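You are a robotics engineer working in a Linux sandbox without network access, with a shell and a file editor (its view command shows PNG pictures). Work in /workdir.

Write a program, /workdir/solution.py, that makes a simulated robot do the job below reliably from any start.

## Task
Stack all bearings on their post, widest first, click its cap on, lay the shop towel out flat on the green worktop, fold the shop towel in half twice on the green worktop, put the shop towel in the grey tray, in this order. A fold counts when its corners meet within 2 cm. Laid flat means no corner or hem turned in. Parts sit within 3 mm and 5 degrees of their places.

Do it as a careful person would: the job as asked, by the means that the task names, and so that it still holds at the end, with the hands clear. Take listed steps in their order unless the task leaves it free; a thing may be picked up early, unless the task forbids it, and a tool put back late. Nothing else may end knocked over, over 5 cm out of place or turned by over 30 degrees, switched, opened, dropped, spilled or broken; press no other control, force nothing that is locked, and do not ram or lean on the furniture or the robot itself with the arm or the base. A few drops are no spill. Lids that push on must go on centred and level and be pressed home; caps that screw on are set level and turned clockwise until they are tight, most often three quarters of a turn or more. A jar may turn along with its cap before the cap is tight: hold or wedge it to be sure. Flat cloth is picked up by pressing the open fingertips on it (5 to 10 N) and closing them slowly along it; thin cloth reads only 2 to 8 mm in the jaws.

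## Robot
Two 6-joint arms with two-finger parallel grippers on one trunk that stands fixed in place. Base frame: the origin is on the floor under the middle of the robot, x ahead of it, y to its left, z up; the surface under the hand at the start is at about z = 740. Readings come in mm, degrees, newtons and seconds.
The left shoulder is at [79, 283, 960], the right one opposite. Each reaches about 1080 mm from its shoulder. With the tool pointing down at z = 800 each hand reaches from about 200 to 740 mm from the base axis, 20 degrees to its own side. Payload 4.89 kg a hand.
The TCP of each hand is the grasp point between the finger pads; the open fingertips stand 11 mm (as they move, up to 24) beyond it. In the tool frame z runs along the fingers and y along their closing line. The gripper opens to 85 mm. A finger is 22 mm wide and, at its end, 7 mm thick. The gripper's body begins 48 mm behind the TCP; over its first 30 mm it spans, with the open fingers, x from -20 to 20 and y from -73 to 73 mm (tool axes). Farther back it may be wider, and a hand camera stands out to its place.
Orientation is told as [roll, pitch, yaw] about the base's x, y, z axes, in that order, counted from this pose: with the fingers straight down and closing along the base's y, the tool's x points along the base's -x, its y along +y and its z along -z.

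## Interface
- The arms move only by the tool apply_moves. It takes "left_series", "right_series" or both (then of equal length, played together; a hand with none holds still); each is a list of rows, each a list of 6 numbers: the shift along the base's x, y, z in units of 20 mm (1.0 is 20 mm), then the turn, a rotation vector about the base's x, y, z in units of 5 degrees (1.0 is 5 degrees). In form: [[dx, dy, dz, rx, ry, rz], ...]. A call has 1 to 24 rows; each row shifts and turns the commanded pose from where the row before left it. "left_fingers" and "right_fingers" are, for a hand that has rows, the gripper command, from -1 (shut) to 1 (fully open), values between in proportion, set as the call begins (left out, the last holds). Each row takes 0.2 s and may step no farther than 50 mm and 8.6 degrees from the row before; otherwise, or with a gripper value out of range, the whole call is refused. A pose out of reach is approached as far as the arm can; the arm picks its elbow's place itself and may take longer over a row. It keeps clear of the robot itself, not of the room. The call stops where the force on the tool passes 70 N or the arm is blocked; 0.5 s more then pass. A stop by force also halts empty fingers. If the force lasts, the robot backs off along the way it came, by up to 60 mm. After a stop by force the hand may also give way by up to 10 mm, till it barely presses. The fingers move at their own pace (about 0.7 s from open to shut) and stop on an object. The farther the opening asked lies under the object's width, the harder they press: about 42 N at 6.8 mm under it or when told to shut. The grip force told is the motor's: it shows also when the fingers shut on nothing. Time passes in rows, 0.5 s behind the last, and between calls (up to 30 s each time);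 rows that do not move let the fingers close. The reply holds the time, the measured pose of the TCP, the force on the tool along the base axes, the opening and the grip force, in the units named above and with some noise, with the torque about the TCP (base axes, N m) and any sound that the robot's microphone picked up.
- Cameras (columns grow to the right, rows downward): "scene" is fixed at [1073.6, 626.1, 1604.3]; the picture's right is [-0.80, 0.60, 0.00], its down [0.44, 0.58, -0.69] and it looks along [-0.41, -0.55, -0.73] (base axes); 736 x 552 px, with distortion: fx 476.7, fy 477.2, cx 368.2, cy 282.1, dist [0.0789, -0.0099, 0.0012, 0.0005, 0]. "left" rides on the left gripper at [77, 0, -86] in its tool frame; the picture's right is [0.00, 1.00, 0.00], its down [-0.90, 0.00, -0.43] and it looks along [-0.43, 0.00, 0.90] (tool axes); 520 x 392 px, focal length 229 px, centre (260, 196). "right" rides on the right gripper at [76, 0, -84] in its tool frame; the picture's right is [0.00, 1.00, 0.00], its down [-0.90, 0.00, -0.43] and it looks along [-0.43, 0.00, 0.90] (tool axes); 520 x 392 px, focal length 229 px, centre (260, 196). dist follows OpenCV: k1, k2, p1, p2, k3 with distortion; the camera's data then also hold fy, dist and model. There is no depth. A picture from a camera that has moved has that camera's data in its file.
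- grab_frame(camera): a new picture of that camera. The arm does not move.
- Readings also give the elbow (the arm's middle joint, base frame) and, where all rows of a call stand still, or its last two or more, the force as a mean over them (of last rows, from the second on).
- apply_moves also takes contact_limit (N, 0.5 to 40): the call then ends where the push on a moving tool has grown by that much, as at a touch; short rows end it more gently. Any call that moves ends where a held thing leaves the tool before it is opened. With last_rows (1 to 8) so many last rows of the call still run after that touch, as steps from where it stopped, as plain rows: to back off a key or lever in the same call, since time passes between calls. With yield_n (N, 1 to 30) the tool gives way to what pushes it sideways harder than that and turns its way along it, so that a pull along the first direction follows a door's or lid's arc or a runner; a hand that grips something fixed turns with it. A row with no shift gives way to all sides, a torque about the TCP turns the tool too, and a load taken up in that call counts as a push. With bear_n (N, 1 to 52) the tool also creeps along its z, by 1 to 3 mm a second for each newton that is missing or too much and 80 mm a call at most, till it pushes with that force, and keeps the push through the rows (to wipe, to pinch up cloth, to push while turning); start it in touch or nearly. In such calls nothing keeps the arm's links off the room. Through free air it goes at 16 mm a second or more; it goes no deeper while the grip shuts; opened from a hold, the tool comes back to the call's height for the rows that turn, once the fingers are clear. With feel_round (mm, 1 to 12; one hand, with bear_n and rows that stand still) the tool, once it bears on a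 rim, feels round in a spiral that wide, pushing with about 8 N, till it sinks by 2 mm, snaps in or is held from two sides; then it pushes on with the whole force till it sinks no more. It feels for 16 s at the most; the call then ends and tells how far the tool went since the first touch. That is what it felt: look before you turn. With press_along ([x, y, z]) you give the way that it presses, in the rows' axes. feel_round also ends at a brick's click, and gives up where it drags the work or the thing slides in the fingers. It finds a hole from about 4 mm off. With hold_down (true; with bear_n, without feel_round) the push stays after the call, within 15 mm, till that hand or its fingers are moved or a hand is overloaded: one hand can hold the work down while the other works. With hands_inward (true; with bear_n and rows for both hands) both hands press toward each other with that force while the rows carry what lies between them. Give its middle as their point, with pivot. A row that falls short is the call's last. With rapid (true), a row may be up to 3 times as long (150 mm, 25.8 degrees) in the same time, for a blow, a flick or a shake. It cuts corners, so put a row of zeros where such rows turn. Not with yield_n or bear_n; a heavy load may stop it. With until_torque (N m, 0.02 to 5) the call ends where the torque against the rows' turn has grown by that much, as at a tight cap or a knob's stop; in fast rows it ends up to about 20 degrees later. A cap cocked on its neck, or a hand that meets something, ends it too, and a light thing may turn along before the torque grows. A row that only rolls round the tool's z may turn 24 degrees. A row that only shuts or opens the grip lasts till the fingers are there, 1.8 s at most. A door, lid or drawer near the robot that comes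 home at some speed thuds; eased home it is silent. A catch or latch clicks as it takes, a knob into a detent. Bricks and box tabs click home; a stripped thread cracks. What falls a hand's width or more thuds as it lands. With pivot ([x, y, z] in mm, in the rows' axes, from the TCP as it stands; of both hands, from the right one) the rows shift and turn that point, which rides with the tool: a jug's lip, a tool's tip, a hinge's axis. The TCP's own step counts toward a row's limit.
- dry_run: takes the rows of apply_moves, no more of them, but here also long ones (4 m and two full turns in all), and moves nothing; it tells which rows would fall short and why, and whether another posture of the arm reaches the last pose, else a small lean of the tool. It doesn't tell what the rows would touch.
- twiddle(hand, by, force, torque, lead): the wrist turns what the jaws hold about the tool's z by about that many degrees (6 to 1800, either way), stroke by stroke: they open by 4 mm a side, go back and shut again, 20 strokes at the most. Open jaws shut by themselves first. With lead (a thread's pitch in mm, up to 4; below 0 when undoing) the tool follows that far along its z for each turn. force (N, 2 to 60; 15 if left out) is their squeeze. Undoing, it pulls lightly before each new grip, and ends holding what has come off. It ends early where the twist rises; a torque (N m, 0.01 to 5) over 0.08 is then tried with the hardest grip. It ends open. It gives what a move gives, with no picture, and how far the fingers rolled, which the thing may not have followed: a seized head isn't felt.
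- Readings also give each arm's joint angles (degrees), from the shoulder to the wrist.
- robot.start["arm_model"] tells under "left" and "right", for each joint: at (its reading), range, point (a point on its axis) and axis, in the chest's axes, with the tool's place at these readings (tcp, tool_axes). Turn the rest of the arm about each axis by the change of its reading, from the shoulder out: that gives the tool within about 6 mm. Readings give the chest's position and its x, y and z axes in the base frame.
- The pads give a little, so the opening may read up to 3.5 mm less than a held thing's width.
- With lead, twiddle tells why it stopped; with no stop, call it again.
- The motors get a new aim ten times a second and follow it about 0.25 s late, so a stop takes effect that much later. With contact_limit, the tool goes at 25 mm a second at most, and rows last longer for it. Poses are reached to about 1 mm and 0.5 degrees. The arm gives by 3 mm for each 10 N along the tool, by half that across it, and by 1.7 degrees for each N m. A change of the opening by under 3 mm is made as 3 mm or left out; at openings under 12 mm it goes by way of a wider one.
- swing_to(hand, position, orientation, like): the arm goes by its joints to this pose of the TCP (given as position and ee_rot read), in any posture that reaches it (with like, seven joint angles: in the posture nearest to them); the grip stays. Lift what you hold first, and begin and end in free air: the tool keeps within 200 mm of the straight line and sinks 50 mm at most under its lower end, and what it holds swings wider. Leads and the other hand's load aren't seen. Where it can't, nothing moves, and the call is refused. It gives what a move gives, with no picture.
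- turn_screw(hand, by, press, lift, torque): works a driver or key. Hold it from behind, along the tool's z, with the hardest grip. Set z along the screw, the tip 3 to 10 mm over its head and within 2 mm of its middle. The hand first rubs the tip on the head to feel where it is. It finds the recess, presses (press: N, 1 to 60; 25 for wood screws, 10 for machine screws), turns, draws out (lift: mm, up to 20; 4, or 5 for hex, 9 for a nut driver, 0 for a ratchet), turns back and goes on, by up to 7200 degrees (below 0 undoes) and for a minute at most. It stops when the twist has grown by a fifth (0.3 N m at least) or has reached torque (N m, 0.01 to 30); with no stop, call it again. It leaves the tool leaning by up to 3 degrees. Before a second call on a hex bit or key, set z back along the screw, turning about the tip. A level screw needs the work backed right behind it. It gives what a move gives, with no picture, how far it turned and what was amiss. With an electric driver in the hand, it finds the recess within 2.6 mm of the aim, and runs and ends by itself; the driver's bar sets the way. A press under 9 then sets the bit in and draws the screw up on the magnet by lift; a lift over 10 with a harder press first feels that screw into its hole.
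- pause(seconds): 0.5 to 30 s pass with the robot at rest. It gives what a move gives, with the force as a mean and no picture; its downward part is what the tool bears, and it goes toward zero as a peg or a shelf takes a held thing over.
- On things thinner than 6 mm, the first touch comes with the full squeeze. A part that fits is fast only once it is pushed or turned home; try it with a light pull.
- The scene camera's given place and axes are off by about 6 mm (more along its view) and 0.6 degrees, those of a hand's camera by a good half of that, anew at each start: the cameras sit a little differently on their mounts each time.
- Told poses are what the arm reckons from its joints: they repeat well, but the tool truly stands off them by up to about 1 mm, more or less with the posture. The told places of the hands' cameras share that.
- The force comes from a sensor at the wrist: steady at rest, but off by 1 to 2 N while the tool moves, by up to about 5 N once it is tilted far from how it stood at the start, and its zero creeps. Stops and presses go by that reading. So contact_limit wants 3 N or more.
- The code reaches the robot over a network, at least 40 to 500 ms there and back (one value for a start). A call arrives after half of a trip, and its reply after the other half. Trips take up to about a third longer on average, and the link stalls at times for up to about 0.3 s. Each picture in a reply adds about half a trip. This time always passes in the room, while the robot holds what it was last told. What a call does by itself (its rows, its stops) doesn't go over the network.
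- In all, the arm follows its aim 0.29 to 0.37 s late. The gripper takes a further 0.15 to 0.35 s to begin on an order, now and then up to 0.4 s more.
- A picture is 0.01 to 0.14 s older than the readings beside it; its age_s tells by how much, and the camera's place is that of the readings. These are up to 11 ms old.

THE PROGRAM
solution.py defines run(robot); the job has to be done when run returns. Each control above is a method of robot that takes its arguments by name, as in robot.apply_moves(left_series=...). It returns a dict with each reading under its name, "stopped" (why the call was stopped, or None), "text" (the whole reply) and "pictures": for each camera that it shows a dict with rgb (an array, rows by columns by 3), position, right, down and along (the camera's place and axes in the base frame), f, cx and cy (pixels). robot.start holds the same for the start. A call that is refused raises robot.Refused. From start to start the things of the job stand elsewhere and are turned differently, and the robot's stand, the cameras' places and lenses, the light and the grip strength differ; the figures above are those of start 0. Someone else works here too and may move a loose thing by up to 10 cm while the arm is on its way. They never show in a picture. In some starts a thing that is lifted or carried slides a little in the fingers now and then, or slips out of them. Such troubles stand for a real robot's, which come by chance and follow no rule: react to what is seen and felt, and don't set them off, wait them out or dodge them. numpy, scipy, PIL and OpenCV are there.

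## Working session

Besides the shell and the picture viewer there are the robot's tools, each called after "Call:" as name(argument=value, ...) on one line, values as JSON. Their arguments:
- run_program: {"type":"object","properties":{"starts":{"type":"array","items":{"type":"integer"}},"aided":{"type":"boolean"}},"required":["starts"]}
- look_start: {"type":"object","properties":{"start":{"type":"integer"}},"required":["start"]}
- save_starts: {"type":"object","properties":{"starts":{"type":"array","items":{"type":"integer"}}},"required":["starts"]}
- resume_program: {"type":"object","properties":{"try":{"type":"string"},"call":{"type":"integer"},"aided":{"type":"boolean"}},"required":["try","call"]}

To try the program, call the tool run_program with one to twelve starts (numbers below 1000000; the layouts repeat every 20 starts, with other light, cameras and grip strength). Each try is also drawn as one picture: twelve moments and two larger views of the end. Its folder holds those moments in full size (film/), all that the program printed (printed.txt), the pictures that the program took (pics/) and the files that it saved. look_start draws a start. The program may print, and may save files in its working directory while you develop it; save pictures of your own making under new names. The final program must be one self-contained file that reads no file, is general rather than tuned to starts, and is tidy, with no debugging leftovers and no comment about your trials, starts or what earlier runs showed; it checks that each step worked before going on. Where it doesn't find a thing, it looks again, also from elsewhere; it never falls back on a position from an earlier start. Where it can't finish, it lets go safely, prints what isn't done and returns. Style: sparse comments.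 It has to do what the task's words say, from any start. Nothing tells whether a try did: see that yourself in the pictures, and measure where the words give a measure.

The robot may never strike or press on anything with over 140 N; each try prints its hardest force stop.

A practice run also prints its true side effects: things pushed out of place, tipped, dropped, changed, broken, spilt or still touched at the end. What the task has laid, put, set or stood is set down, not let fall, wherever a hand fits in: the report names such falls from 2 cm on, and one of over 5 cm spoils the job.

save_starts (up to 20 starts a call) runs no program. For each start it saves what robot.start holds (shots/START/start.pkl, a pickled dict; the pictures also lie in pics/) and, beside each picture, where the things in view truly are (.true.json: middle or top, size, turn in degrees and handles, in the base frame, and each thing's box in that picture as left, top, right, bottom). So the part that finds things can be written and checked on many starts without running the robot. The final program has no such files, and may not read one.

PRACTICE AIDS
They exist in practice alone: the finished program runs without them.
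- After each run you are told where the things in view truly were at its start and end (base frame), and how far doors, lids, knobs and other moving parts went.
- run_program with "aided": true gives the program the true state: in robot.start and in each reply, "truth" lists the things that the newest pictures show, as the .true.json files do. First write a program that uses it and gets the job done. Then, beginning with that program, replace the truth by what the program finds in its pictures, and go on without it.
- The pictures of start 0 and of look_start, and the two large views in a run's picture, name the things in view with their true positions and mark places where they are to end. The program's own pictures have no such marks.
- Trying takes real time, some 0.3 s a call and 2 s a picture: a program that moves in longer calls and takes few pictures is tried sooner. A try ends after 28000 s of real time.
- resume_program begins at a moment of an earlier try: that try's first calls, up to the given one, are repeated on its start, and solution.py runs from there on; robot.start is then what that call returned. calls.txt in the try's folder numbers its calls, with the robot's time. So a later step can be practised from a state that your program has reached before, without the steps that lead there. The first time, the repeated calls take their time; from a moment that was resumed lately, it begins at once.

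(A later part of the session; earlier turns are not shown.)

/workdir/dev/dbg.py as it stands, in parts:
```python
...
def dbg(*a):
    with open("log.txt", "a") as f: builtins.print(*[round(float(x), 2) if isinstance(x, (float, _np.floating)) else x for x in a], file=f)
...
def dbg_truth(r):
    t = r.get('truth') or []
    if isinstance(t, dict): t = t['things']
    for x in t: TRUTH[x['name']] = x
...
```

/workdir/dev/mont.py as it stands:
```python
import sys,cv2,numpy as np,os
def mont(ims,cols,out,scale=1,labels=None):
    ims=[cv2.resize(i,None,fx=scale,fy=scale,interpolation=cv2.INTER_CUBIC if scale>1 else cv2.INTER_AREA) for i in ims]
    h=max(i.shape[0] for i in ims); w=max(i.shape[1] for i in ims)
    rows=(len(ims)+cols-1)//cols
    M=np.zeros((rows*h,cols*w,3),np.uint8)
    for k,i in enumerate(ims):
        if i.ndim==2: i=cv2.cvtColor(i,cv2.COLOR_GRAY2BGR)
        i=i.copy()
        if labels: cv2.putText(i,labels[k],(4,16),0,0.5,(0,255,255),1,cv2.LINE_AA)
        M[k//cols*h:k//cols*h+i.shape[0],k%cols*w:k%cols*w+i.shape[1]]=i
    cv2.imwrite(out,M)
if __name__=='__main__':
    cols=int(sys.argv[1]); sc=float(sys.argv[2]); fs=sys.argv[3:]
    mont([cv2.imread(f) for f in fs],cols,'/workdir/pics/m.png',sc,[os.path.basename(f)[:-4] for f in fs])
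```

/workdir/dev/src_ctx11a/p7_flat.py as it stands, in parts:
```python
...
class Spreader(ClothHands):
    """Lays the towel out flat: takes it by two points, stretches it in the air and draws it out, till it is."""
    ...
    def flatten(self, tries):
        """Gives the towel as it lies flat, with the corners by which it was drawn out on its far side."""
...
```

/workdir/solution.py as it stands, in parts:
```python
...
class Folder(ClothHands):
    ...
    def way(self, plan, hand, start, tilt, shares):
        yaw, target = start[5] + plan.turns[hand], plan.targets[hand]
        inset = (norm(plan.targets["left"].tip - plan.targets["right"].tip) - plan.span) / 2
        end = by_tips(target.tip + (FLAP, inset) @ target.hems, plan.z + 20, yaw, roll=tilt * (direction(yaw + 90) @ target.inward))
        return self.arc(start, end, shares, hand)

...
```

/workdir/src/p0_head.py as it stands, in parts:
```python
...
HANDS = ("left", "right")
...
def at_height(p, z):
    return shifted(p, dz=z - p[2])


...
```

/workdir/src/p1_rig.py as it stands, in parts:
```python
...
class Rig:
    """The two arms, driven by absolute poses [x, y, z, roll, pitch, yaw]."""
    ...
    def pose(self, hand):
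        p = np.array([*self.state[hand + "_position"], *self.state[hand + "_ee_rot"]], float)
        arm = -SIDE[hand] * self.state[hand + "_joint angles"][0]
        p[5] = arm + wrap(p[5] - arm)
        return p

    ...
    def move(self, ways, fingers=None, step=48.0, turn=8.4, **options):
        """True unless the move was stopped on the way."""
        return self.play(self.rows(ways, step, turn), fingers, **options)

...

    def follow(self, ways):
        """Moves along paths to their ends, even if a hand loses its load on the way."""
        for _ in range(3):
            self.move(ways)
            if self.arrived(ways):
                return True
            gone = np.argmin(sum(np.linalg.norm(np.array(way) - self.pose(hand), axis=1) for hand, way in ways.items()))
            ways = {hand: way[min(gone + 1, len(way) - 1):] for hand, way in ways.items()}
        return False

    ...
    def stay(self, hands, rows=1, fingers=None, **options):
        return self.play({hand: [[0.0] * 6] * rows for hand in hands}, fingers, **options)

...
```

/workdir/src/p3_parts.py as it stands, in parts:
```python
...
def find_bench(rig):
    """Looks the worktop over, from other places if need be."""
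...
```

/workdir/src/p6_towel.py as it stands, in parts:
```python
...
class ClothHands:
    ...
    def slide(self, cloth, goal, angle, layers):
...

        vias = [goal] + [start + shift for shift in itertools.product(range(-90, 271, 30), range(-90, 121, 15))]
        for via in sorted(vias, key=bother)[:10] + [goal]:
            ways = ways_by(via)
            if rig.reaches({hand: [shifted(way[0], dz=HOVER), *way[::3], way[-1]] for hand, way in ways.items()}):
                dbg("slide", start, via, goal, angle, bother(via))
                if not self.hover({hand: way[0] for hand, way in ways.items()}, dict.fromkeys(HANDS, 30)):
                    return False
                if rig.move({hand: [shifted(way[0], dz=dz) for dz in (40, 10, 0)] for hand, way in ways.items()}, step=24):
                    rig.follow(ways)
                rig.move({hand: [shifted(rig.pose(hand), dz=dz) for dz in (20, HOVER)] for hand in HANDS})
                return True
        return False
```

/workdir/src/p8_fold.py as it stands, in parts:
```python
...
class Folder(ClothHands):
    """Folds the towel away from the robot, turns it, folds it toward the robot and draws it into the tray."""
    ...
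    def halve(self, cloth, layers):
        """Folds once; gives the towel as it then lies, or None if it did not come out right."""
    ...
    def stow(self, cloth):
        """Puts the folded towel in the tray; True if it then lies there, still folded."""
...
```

```bash
cd /workdir && cat src/p4_stack.py
```

```text
SAFE = TOP + 174
PITCH = 33.0
DOWN = [0.0, 0.0, -1.0]


class PartHand:
    """What the left hand does with small rigid parts. It holds them aslant, so that the post passes its palm."""

    def __init__(self, rig, bench):
        self.rig, self.bench = rig, bench
        self.loose = []

    @property
    def pose(self):
        return self.rig.pose("left")

    def rise(self):
        for _ in range(2):
            if self.pose[2] < SAFE - 6:
                self.rig.move({"left": at_height(self.pose, SAFE)})

    def go(self, p, opening=None):
        """Up, across above the post, and down."""
        self.rise()
        if not self.rig.travel({"left": at_height(p, max(p[2], SAFE))}, opening and {"left": opening}):
            return False
        return p[2] > SAFE - 1 or self.rig.move({"left": p}) and self.rig.arrived({"left": p})

    def reaches(self, *poses):
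        if any(abs(p[5] - self.rig.neutral_yaw("left", p)) > 165 for p in poses):
            return False
        return self.rig.reaches({"left": [at_height(self.pose, max(SAFE, self.pose[2])), at_height(poses[0], SAFE), *poses]})

    def lower(self, p, step=2.5):
        """Goes down till something is touched; gives how far short of the pose it ended."""
        self.rig.move({"left": p}, step=step, contact_limit=5)
        return self.pose[2] - p[2]

    def press(self, force, **options):
        self.rig.stay(["left"], 6, bear_n=force, press_along=DOWN, **options)

    def look(self):
        view = self.rig.look("left")
        dbg_views("look", [view], mount=self.rig.mount)
        return view

    def holds(self, part):
        return -2.2 < self.rig.opening("left") - part.width < 1.5

    def release(self, part):
        self.rig.grip({"left": part.width + 12})
        self.rise()

    def scan(self, stands):
        """Views from high above these places."""
        return [self.look() for x, y in stands if self.go(pose((x + 39, y), SAFE + 2, pitch=22), 85)]

    def close_views(self, top, yaws=(0, -45, 45, -90, 90, -135, 135), stands=((0, PITCH), (0, 0))):
        """Views of a part from near by, one from above and one aslant."""
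        for height, yaw in itertools.product((35, 90, 150), yaws):
            poses = [by_tips(top[:2] - back * direction(yaw), top[2] + height, yaw, pitch) for back, pitch in stands]
            if all(self.bench.gap(p, 85) > 8 for p in np.linspace(poses[0], poses[-1], 3)) and self.reaches(*poses):
                if self.go(poses[0], 85):
                    return [self.look()] + [self.look() for p in poses[1:] if self.rig.move({"left": p})]
        return []

    def settled(self, found):
        """A part that lies nearly level is taken to lie on the board or the worktop."""
        floor = min((DECK, TOP), key=lambda z: abs(z - found.foot[2] - 1))
        if slant(found.normal) < 6 and abs(floor - found.foot[2] - 1) < 5:
            found.foot, found.normal = np.r_[(found.foot + found.top)[:2] / 2, floor], UP
            found.top = found.foot + found.part.height * UP
        return found

    @staticmethod
    def grasp(found, yaw, pitch, lift):
        """The pose in which the pads' lowest corners stand a little above a part's underside."""
        tool = axes(pose((0, 0), 0, yaw, pitch))
        offset = np.r_[2 * direction(yaw), lift] - tool @ (-11, 0, tip_reach(found.part.width))
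        tilt = Rotation.from_rotvec(slant(found.normal) * unit(np.cross(UP, found.normal)), degrees=True).as_matrix()
        return oriented(found.foot + tilt @ offset, tilt @ tool, yaw)

    def best_grasp(self, poses, width, post=True):
        """The reachable pose, and the opening, that keep best off the other things."""
        rated = []
        for p, spare in itertools.product(poses, (13, 7)):
            gap = min(self.bench.gap(shifted(p, dz=dz), width + spare, self.loose, post) for dz in (0, 6))
            room = min(self.bench.gap(shifted(p, dz=6), width + spare, self.loose, post), 7)
            if gap > 0.3 and p[4] < 60:
                rating = room + 0.35 * spare - 25 * abs(axes(p)[2, 1]) - 0.008 * abs(p[5]) - 0.03 * abs(p[4] - 25)
                rated.append((rating + self.chance.normal(0, 0.3), p, width + spare))
        for _, p, opening in sorted(rated, key=lambda entry: -entry[0])[:30]:
            if self.reaches(p):
                return p, opening
        return None

    def take(self, part, p, opening, still_there):
        """Goes down round a part, makes sure that it has not been moved, and lifts it."""
        if not self.go(shifted(p, dz=32), opening):
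            return False
        short = self.lower(p, step=4)
        shift = still_there(self.look()) if short < 3.5 else None
        dbg("   take", part.name, p, opening, "short", short, "shift", shift)
        if shift is not None:
            if short > 0.8 or norm(shift) > 1.2:
                self.rig.move({"left": shifted(self.pose, *shift, dz=1.0 * (short > 0.8))})
            self.rig.stay(["left"], 2, {"left": 0})
            if self.holds(part):
                self.rise()
                if self.holds(part):
                    return True
        self.rig.grip({"left": max(opening, self.rig.opening("left") + 6)})
        self.rise()
        return False

    def set_down(self, part, p):
        if self.go(shifted(p, dz=14)):
            self.lower(shifted(p, dz=-12))
        self.release(part)


class StackJob(PartHand):
    """Stacks the bearings on the post and clicks the cap on."""

    def __init__(self, rig, bench):
        super().__init__(rig, bench)
        self.chance = np.random.default_rng(2)

    def stands(self, misses):
        x, y = self.bench.board.centre
        if misses < 2:
            return [(x + dx + 25 * misses, y - 40 * misses) for dx in (-70, 60, 200)]
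        near = max(self.bench.front + 110, 320)
        return [(sx, y + dy) for dy, way in ((110, 1), (-60, -1), (-260, 1)) for sx in np.linspace(near, 800, 4)[::way]]

    def seat(self, part):
        below = BEARINGS if part is CAP else BEARINGS[:BEARINGS.index(part)]
        return self.bench.post + sum(bearing.height for bearing in below) * UP

    def find_bearing(self, part, misses):
        """Tells the loose bearings apart from afar, then measures the wanted one from near by."""
        bench, parts = self.bench, BEARINGS[BEARINGS.index(part):]
        views = self.scan(self.stands(misses))
        bench.find_post(views)
        reach = np.array((240, 190) if misses < 2 else (620, 460))
        spots = [spot for spot in round_spots(views, np.maximum(bench.board.centre - reach, (bench.front - 20, -999)),
                                              bench.board.centre + reach, len(parts) + 4 + 3 * misses)
                 if norm(spot - bench.post[:2]) > 46 and outside(bench.worktop, spot) < 10]
        fits = [[fit_face(views, p, [*spot, bench.floor(spot) / 2 + DECK / 2 + p.height], (1.5, 3, 0.25), rounds=8)
                 for spot in spots] for p in parts]
        scores = np.array([[fit.score for fit in row] for row in fits])
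        found = {i: fits[i][j] for i, j in zip(*linear_sum_assignment(-scores)) if scores[i, j] > 0.62}
        dbg("survey", part.name, self.rig.state["clock"], [(f.part.name[:3], f.top.round(), round(f.score, 2)) for f in found.values()])
        self.loose = [(f.top, f.part.width / 2 + 1.5, f.top[2] + 3) for i, f in found.items() if i]
        caps = [cap_patch(view, np.r_[bench.board.centre, DECK + 8], 300) for view in views]
        self.loose += [(cap.place, 16, DECK + 22) for cap in caps if cap]
        views = self.close_views(found[0].top) if 0 in found else []
        if not views:
            return None
        fits = [fit_face(views, p, found[0].top, (1.2, 3, 0.15), found[0].normal, 16) for p in parts[:3]]
        dbg_fit("close", fits[0], [round(f.score, 2) for f in fits])
        if fits[0].score < max(0.7, *(fit.score - 0.02 for fit in fits)):
            return None
        return self.settled(fits[0])

    def take_bearing(self, found, on_post=False):
        def still_there(view):
            now = fit_face([view], found.part, found.top, (1.2, 1.0, 0.04), found.normal)
            dbg_fit("down", now)
            shift = (now.top - found.top)[:2]
            return shift if now.score > 0.68 and norm(shift) < 4 else None

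        yaws = (0, -30, 30) if on_post else range(-180, 166, 15)
        grasp = self.best_grasp([self.grasp(found, yaw, PITCH, 1.8) for yaw in yaws], found.part.width, not on_post)
        return grasp and self.take(found.part, *grasp, still_there)

    def bring(self, part, lift, locate):
        """Carries a held part to just above the post; gives a pose for each height of its underside, or None."""
        bench = self.bench
        level = Item(part=part, foot=np.zeros(3), normal=UP)
        above = self.grasp(level, 0, PITCH, lift)
        for aside in ((95, 0), (80, 60), (20, 110)):
            if not self.go(at_height(shifted(above, *(bench.post[:2] + aside)), SAFE)) or not self.holds(part):
                return None
            view = self.look()
            held = locate(view, self.pose[:3] - above[:3] + part.height * UP)
            if held is None:
                return None
            grasped = axes(self.pose).T @ ((held.top + held.foot) / 2 - self.pose[:3])
            view.hide(held.top, part.width / 2 + 3)
            if bench.find_post([view]):
                break
        else:
            return None

        def at(height):
            return placed(above, grasped, np.r_[bench.post[:2], height + part.height / 2])

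        return at if self.go(at(bench.post[2] + POST.tip + 10)) and self.holds(part) else None

    def comes_off(self, unloaded):
        """Lifts the held part off the post; if the post comes along, sets that down again instead."""
        start = self.pose
        self.rig.move({"left": [shifted(start, dz=10)] * 4}, step=3)
        if self.rig.force("left")[2] < unloaded - 6:
            self.rig.move({"left": start}, step=3)
            return False
        self.rise()
        return True

    def thread(self, part):
        """Lowers the held bearing over the post onto its step; True if it was let go of there."""
        def locate(view, top):
            held = fit_face([view], part, top, (2.0, 1.0, 0.1), rounds=16)
            dbg_fit("held", held, held.top - top)
            return held if held.score > 0.68 and slant(held.normal) < 25 else None

        bench = self.bench
        for _ in range(3):
            at = self.bring(part, 1.8, locate)
            if not at:
                break
            seat, unloaded = self.seat(part)[2], self.rig.force("left")[2]
            self.lower(at(seat + part.height + 5), step=5)
            view = self.look()
            post, clarity = fit_post([view], bench.post, 1.0)
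            held = locate(view, np.r_[bench.post[:2], self.pose[2] - at(0)[2] + part.height]) if self.holds(part) else None
            dbg("   over", post - bench.post, clarity, self.pose[2] - at(seat + part.height + 5)[2])
            if held and clarity > 0.08:
                aim = np.clip((post - held.top)[:2], -2, 2) + (self.pose - at(0))[:2]
                dbg("   aim", aim)
                self.rig.move({"left": at_height(shifted(at(0), *aim), self.pose[2])})
                if self.lower(shifted(at(seat - 5), *aim)) > 7.5 and self.holds(part):
                    self.press(8, feel_round=3)
                dbg("   seated", self.pose[2] - at(seat)[2])
            seated = held and clarity > 0.08 and -4 < self.pose[2] - at(seat)[2] < part.height + 2
            if seated or not self.comes_off(unloaded):
                self.release(part)
                return True
        self.put_aside(part)
        return False

    def free_place(self):
        """The place on the board that is farthest from all things."""
        board = self.bench.board
        places = board.centre + np.array(list(itertools.product(range(-120, 121, 15), range(-60, 61, 15)))) @ board.axes
        things = [*self.loose, (self.bench.post, 110, 0)]
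        return max(places, key=lambda xy: min(-outside(board, xy), *(norm(xy - p[:2]) - r for p, r, _ in things)))

    def put_aside(self, part):
        if self.rig.opening("left") > 8:
            spot = Item(part=part, foot=np.r_[self.free_place(), DECK], normal=UP)
            self.set_down(part, self.grasp(spot, 0, PITCH, 3))
        self.rise()

    def on_post(self, part, likely):
        """The bearing as it sits on the post, or None if it is not there."""
        post = self.bench.post
        stands = [by_tips(post[:2] + (dx, 0), post[2] + POST.tip + 28, 0, PITCH) for dx in (0, 85)]
        views = [self.look() for p in stands if self.go(p, 85)]
        fits = [fit_face(views, part, self.seat(part) + (part.height + rise) * UP, (0.8, 2.5, 0.1))
                for rise in (0, part.height / 2, part.height)]
        found = max(fits, key=lambda fit: fit.score)
        dbg_fit("on post", found, found.foot - self.seat(part), [round(f.score, 2) for f in fits])
        return found if found.score > (0.6 if likely else 0.8) and norm((found.top - post)[:2]) < 5 else None

    def stack(self, part):
        misses, found, carried = 0, None, False
        for _ in range(10):
            stuck = found is not None
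            found = found or self.find_bearing(part, misses)
            misses = 0 if found else misses + 1
            if misses > 3:
                break
            taken = bool(found and self.take_bearing(found, stuck))
            carried |= taken
            likely = self.thread(part) if taken else stuck or carried and misses == 3
            found = self.on_post(part, likely) if taken or likely else None
            if found and abs(found.foot[2] + 1 - self.seat(part)[2]) < 4.5 and slant(found.normal) < 9:
                return
        raise Unfinished(f"the {part.name} is not on the post")

    def find_cap(self, misses):
        bench = self.bench
        self.loose = []
        views = self.scan(self.stands(misses))
        bench.find_post(views)
        patches = [cap_patch(view, np.r_[bench.board.centre, DECK + 6], 900) for view in views]
        places = [patch.place for patch in patches if patch and outside(bench.worktop, patch.place) < 15]
        views = self.close_views(places[0] + 10 * UP) if places else []
        level = [np.r_[direction(angle), 0] for angle in range(0, 180, 45)]
        cap = views and fit_cap(views, places[0], 25, [UP, *level])
        if cap and slant(cap.normal) > 50:
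            yaws = sorted((wrap(heading(cap.normal) + off, 180) + half for off in (0, 25, -25) for half in (0, 180, -180)), key=abs)
            views += self.close_views(cap.centre, yaws, ((50, 0),))
            cap = fit_cap(views, cap.centre, 20, [cap.normal])
        if not cap or cap.misfit > 3.5:
            return None
        if slant(cap.normal) < 42 and abs(outside(bench.board, cap.centre)) > 16:
            cap = fit_cap(views, np.r_[cap.centre[:2], bench.floor(cap.centre) + CAP.height / 2], 20, upright=True) or cap
        if slant(cap.normal) > 78:
            cap = cap_at(np.r_[cap.centre[:2], bench.floor(cap.centre) + CAP.width / 2], unit(cap.normal * (1, 1, 0)))
        cap = closed_end_first(views, cap)
        dbg_fit("cap", cap, cap.misfit)
        return cap

    def take_cap(self, cap, poses):
        def still_there(view):
            now = fit_cap([view], cap.centre, 5, [cap.normal])
            return now and np.clip((now.centre - cap.centre)[:2], -2, 2)

        grasp = self.best_grasp(poses, CAP.width + 2)
        return grasp and self.take(CAP, *grasp, still_there) and grasp[0].tolist()

    def turn_cap(self, cap):
        """Gives the cap a quarter turn toward standing upright, or first moves it to where there is room for that."""
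        place, upside_down = self.free_place(), slant(cap.normal) > 130
        grasped = np.array([-2, 0, tip_reach(CAP.width)])
        towards = heading(cap.normal)
        if slant(cap.normal) > 172 or abs(slant(cap.normal) - 90) < 12:
            yaws = range(-180, 166, 15) if upside_down else (towards - 360, towards, towards + 360)
            if self.take_cap(cap, [placed(pose((0, 0), 0, yaw, 55), grasped, cap.centre + 0.5 * UP) for yaw in yaws]):
                centre = np.r_[place, DECK + (CAP.width if upside_down else CAP.height) / 2]
                ends = [placed(pose((0, 0), 0, yaw, -35), grasped, centre) for yaw in (-90, 90, -60, 60, -120, 120, 180, 0)]
                end = next((p for p in ends if self.bench.gap(shifted(p, dz=8), 36) > 5 and self.reaches(p)), ends[0])
                return self.set_down(CAP, end)
            if norm(cap.centre[:2] - place) < 25:
                return None
        yaws = range(-180, 166, 15) if slant(cap.normal) > 172 else towards + np.arange(-360, 361, 180)
        grasped = np.array([0, 0, tip_reach(CAP.width) - 3])
        start = self.take_cap(cap, [placed(pose((0, 0), 0, yaw), grasped, cap.centre) for yaw in yaws])
        if start:
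            self.set_down(CAP, placed(pose((0, 0), 0, 90 * np.sign(start[5] + 1e-6)), grasped, np.r_[place, DECK + 12]))

    def click_on(self):
        """Sets the held cap on the pin and presses it home; True if it was heard to snap."""
        rig, seat = self.rig, self.seat(CAP)[2]
        for _ in range(3):
            at = self.bring(CAP, 5, held_cap)
            if not at:
                break
            rig.sounds, unloaded = "", rig.force("left")[2]
            short = self.lower(at(seat - 4), step=2) - 4
            on_pin = fit_post([self.look()], self.bench.post, 1.0)[1] > 0.08 and short > -3.5
            if on_pin and short > 4 and "snap" not in rig.sounds:
                self.press(10, feel_round=4)
            if "snap" in rig.sounds or on_pin and self.pose[2] - at(seat)[2] < 4 or not self.comes_off(unloaded):
                self.press(18)
                self.release(CAP)
                return "snap" in rig.sounds
        self.put_aside(CAP)
        return False

    def cap_on_post(self):
        post = self.bench.post
        stands = [by_tips(post[:2] + (dx, 0), post[2] + POST.tip + 45, 0, pitch) for dx, pitch in ((0, PITCH), (-20, 0))]
        cap = fit_cap([self.look() for p in stands if self.go(p, 85)], self.seat(CAP) + 12 * UP, 25)
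        dbg_if(cap, "   cap on post", cap and cap.foot - self.seat(CAP), cap and slant(cap.normal))
        return cap if cap and norm((cap.centre - post)[:2]) < 6 else None

    def push_cap(self):
        """Presses on the cap with the shut fingertips till it is heard to snap or seen to be home."""
        top = self.seat(CAP) + CAP.height * UP
        for force in (25, 35, 45):
            if self.go(by_tips(top, top[2] + 22, 0), 1):
                self.lower(by_tips(top, top[2] - 3, 0))
                self.press(force)
            cap = self.cap_on_post()
            if not cap or "snap" in self.rig.sounds or cap.foot[2] - self.seat(CAP)[2] < 4:
                return bool(cap)
        raise Unfinished("the cap does not click on")

    def cap(self):
        misses = 0
        for _ in range(12):
            cap = self.find_cap(misses)
            misses = 0 if cap else misses + 1
            if misses > 3:
                break
            if cap and slant(cap.normal) > 42:
                self.turn_cap(cap)
            elif cap and self.take_cap(cap, [self.grasp(self.settled(cap), yaw, PITCH, 5) for yaw in range(-180, 166, 15)]):
                if slant(cap.normal) > 0:
                    self.put_aside(CAP)
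                    continue
                snapped = self.click_on()
                if self.cap_on_post() and (snapped or self.push_cap()):
                    return
        raise Unfinished("the cap is not on the post")
```

```bash
cd /workdir && cat dev/lg.sh; W=200 dev/lg.sh "^(survey|fold|slide|HALF|QUARTER|STOWED|END|UNF|GAPS|FLAT)|dry|seen" runs/031_start0 | tail -40
```

```text
#!/bin/bash
# usage: lg.sh PATTERN dirs...
p=$1; shift
for d in "$@"; do echo "== $d"; grep -E "$p" $d/log.txt | sed 's/array(//g; s/np.float64(//g; s/\])/]/g; s/  */ /g; s/\. / /g; s/\.\]/]/g; s/\.,/,/g' | cut -c1-${W:-200}; done
== runs/031_start0
survey 0 17.2 0.25 0.77 [162 235 205 209] [ 0 27 14.9 17.3] [ 724.2 -210.3] 15.89 91.9
survey 1 63.9 0.78 0.89 [336 393 328 346] [14.4 3.4 9.8 8.7] [ 659.2 -184.3] 7.38 45.0
survey 2 113.3 0.96 0.97 [395 395 385 384] [ 1.4 4.2 20.8 0 ] [ 633.8 -145.4] -1.6 17.6
survey 3 152.4 0.97 0.97 [395 395 385 385] [ 2.1 4.1 12 0 ] [ 634.1 -145.2] -1.44 17.63
survey 4 197.2 0.98 0.98 [400 394 395 396] [ 6.7 5.2 5.7 13.6] [ 631.3 -155.3] 0.71 31.6
survey 5 236.1 0.98 0.98 [401 394 393 397] [6.5 6.8 3.5 3.7] [ 630.9 -154.9] 0.69 31.6
FLAT 236.1 1798219699.8
fold 1 near [(-136, 20), (137, 20)]
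 TRUE seen [[438, -352, 741], [826, -345, 752], [826, 40, 741], [435, 37, 741]] 1.0 752.0
 seen ([433.8, 43.2], [2.5, 2.5], 7, [448.6, 26.6, 889.3], 44.4) ([ 436 , -357.6], [-2.5, 2.5], 7, [ 449.9, -341.4, 890.8], 44.4) [-0.2 0 0.2]
 TRUE seen [[726, -333, 793], [812, -346, 752], [813, 39, 741], [728, 17, 794]] 0.54 805.0
 seen ([827.6, 42.2], [17.5, nan], 4, [723.1, 22.6, 792.5], 2.2) ([ 832.7, -350.8], [23.5, nan], 4, [ 726.2, -332.4, 793.5], 1.9) [-0.2 -1.5 0.9]
survey 6 285.8 0.49 0.97 [399 195 392 196] [1.4 2.8 4.3 6.3] [ 716.7 -155.3] 0.52 29.42
GAPS fold1 [ 9 41 361 365 382 385] 0.5
GAPS creased1 [ 9 41 361 365 382 385] 0.5
survey 7 304.6 0.49 0.96 [400 198 396 196] [0 2.5 7.2 4.3] [ 717.5 -154.7] 0.87 25.55
survey 8 352.2 0.49 0.97 [399 195 392 195] [0 1.9 5.6 5.9] [ 717.3 -155.3] 0.35 29.59
GAPS smoothed1 [ 4 34 376 376 386 386] 0.5
HALF True
slide [ 717.3 -155.3] [ 717.3 -155.3] [625 -52.8] 89.65 6.9
survey 9 377.6 0.36 0.7 [183 232 115 340] [ 3.6 11.8 0 16.3] [688.7 -59.3] -20.56 -8.56
GAPS slid [ 8 47 187 192 221 226] 0.36
QUARTER False
STOWED None
END 377.6 1798220044.23
```

```bash
cd /workdir && ls runs/031_start0 | head -50; python dev/mont.py 2 0.8 runs/031_start0/cloth_08.jpg runs/031_start0/cloth_09.jpg; grep -A12 "^slide" runs/031_start0/log.txt | tail -13 | cut -c1-330
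```

```text
calls.txt
cloth_00.jpg
cloth_01.jpg
cloth_02.jpg
cloth_03.jpg
cloth_04.jpg
cloth_05.jpg
cloth_06.jpg
cloth_07.jpg
cloth_08.jpg
cloth_09.jpg
corners_00.pkl
corners_01.pkl
film
film.png
landed_00.pkl
log.txt
overview_00.pkl
pics
pinched_00.pkl
printed.txt
solution.py
survey_00.pkl
survey_01.pkl
survey_02.pkl
survey_03.pkl
survey_04.pkl
survey_05.pkl
survey_06.pkl
survey_07.pkl
survey_08.pkl
survey_09.pkl
slide [ 717.3 -155.3] [ 717.3 -155.3] [625.  -52.8] 89.65 6.9
      mv 358.5 9 {'l': 30, 'r': 30}  |l [ 740.7  -15.6  914.4   -0.3    0.3 -100. ] F[-0.2 -0.3  0. ] o30.0/0 |r [ 693.  -294.1  915.1   -0.1    0.1   80.3] F[-0.1  0.3 -0.1] o29.6/0 
      mv 361.1 8   |l [741.6 -14.9 764.7   0.    0.1 -99.5] F[-0.2 -0.5  0.1] o30.0/0 |r [ 692.6 -295.5  765.8    0.     0.    80.3] F[-0.6  0.   2. ] o29.6/0 
      mv 367.0 31   |l [ 572.1 -125.9  765.     0.1   -0.3  -10.1] F[ 0.5 -0.6  0.4] o30.0/0 |r [ 853.9 -176.4  765.5    0.4    0.1  169.8] F[ 1.2 -1.2  3.3] o29.6/0 
      mv 369.4 31   |l [484.3 -28.  765.5   0.   -0.3 -10.1] F[ 0.  -0.2  0.1] o30.0/0 |r [765.9 -78.  765.5   0.2   0.  169.9] F[ 0.3 -1.1  2.2] o29.6/0 
      mv 372.1 4   |l [484.6 -27.8 915.5   0.1  -0.2 -10.1] F[ 0.  -0.4 -0.1] o30.0/0 |r [765.5 -79.6 914.    0.2   0.  169.9] F[-0.7  0.6  0.2] o29.6/0 
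      mv 375.4 11 {'l': 85, 'r': 85}  |l [ 429.   470.6 1049.7   -0.5   -0.1   -0.3] F[-0.1 -0.3 -0.1] o85.1/0 |r [ 555.1  -53.1 1090.     0.1    8.     0. ] F[0.3 0.6 0.5] o85.1/0 
      mv 377.6 3 {'l': 85, 'r': 85}  |l [ 430.3  470.4 1049.7    0.4    0.     0.1] F[-0.4  0.   0.2] o85.1/0 |r [ 759.7  -52.6 1070.1   -0.2    5.2    0.1] F[-0.3  1.   0.2] o85.1/0 
   tray [ 603.6 -551.8    6.2] 19.22 [ 605.1 -554.2] 20.09 [ 605.1 -554.2] 20.09 False
   TRUE survey [[831, 17, 751], [834, 11, 747], [653, 74, 741], [614, 59, 763]] 0.36 777.0
survey 9 377.6 0.36 0.7 [183. 232. 115. 340.] [ 3.6 11.8  0.  16.3] [688.7 -59.3] -20.56 -8.56
GAPS slid [  8.  47. 187. 192. 221. 226.] 0.36
QUARTER False
```

View /workdir/pics/m.png

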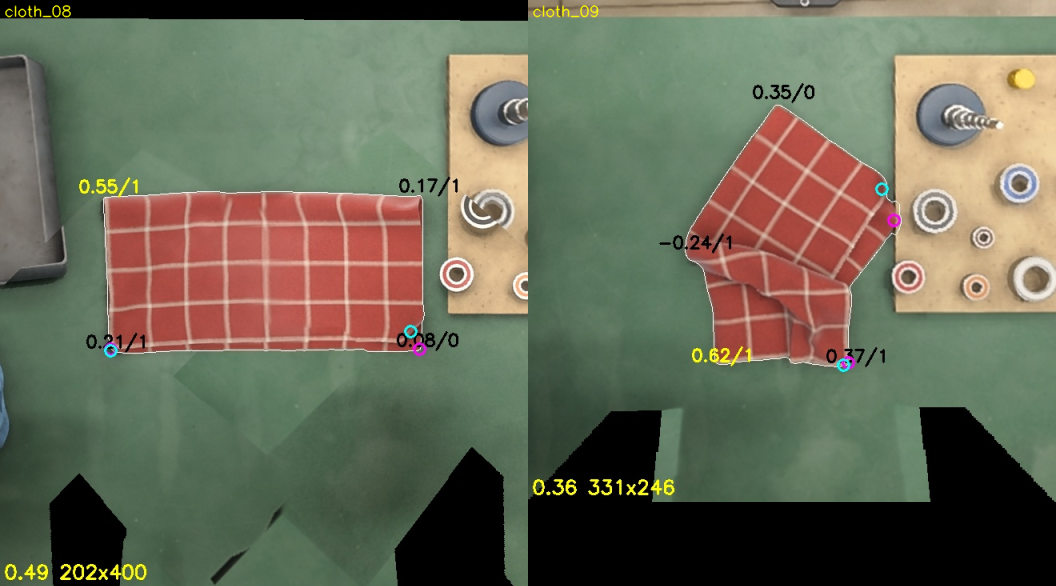

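```bash
cd /workdir && python - <<'E'
import re
p='src/p1_rig.py'; s=open(p).read()
s=s.replace('''    def follow(self, ways):
        """Moves along paths to their ends, even if a hand loses its load on the way."""
        for _ in range(3):
            self.move(ways)
''','''    def follow(self, ways, **options):
        """Moves along paths to their ends, even if a hand loses its load on the way."""
        for _ in range(3):
            self.move(ways, **options)
''')
open(p,'w').write(s)
p='src/p6_towel.py'; s=open(p).read()
s=s.replace('''step=24):
                    rig.follow(ways)
''','''step=24):
                    rig.stay(HANDS, 4, bear_n=4)
                    rig.follow({hand: [at_height(p, rig.pose(hand)[2]) for p in way] for hand, way in ways.items()}, bear_n=4)
''')
open(p,'w').write(s)
E
cat > dev/m53.py <<'E'
def run(robot):
    import traceback
    dbg(time.time()); dbg_truth(robot.start)
    rig = Rig(robot)
    try:
        bench = find_bench(rig)
        spreader, folder = Spreader(rig, bench), Folder(rig, bench)
        cloth = spreader.flatten(6); dbg('FLAT', rig.state['clock'], time.time())
        r = folder.halve(cloth, 1); dbg('HALF', bool(r))
        r = r and folder.halve(r, 2); dbg('QUARTER', bool(r))
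        r = r and folder.stow(r); dbg('STOWED', r)
    except Exception as e:
        dbg('UNFINISHED', traceback.format_exc())
    dbg('END', rig.state['clock'], time.time())
E
dev/build.sh dev/m53.py; cat dev/smoke2.py | head -80; for n in 0 3; do timeout 280 python dev/smoke2.py $n 2>&1 | tail -3; grep -E "^(FLAT|HALF|QUARTER|STOWED|END|UNF|fold|draw)|Error" /tmp/fake/log.txt | cut -c1-200; done
```

```text
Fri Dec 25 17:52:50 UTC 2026
# synthetic cloth states, to catch Python errors in the fold and transfer code
import pickle,sys,glob,numpy as np,inspect,cv2
sys.path.insert(0,'/workdir/dev')
from fake import Fake
R='/workdir/runs/029_start%s/'%sys.argv[1]
g={}; exec(open('/workdir/solution.py').read(),g)
L=lambda f: pickle.load(open(R+f+'.pkl','rb'))[0]['views']
OV=L('overview_00')
class F(Fake):
    def grab_frame(s,camera):
        i=int(camera=='right')
        if camera=='scene': return {'truth':s.start['truth']}
        p=np.array(s.s[camera+'_position'])
        v=min(OV[i::2],key=lambda v:np.linalg.norm(v[1][:3]-p))
        return {'pictures':{camera:v[0]},'truth':s.start['truth']}
def synth(c,sx,sy):
    P=g['Plan'].__new__(g['Plan']); P.low=np.array(c)-300.; P.scale=1.0
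    P.rgb=np.zeros((600,600,3),np.float32)+(110,140,112); P.seen=np.ones((600,600),bool)
    P.rgb[300-sx//2:300+sx//2,300-sy//2:300+sy//2]=(180,60,55)
    return g['Cloth'](P)
S={'size':(400,400),'c':None}
def survey(s,layers=1,place=None,views=()):
    names=[f.function for f in inspect.stack()]
    c=s.spot if place is None else place
    size={1:(400,400),2:S.get('two',(200,400)),4:(200,200)}[layers]
    if 'stow' in names: c=s.bench.tray.centre if abs(s.bench.tray.yaw)<0 else c
    return synth(c,*size)
g['ClothHands'].survey=survey
sl=g['ClothHands'].slide
def slide(s,*a): S['two']=(400,200); return sl(s,*a)
g['ClothHands'].slide=slide
g['StackJob'].stack=lambda *a: None; g['StackJob'].cap=lambda *a: None
g['corner_seen']=lambda v,c,z: g['Item'](**{**vars(c),'shift':np.zeros(2)})
g['Bench'].find_tray=lambda *a: False
o=g['Spreader'].spread
def spread(s,c): o(s,c); s.released=[np.array([800.,30])]
g['Spreader'].spread=spread
g['run'](F(int(sys.argv[1]),[R+'survey_00.pkl']))
FLAT 24.0 1798221173.61
fold 1 near [(-135, 20), (135, 20)]
HALF True
fold 2 far [(135, 20), (45, 20)]
QUARTER True
draw [624.5 -54.5] [1. 0.] [606.5 -54.5 764.    5.    0.   90. ] [ 607.5 -600.2  786.     0.     0.   -83.9]
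STOWED True
END 107.0 1798221175.12
FLAT 25.0 1798221178.63
fold 1 None
fold 1 far [(135, 10), (45, 20)]
HALF True
fold 2 far [(-45, 20), (45, 20)]
QUARTER True
draw [ 624.5 -166.4] [1. 0.] [ 606.5 -166.4  764.     5.     0.    90. ] [ 537.5 -663.7  786.     0.     0.  -109. ]
STOWED True
END 108.0 1798221180.12
```

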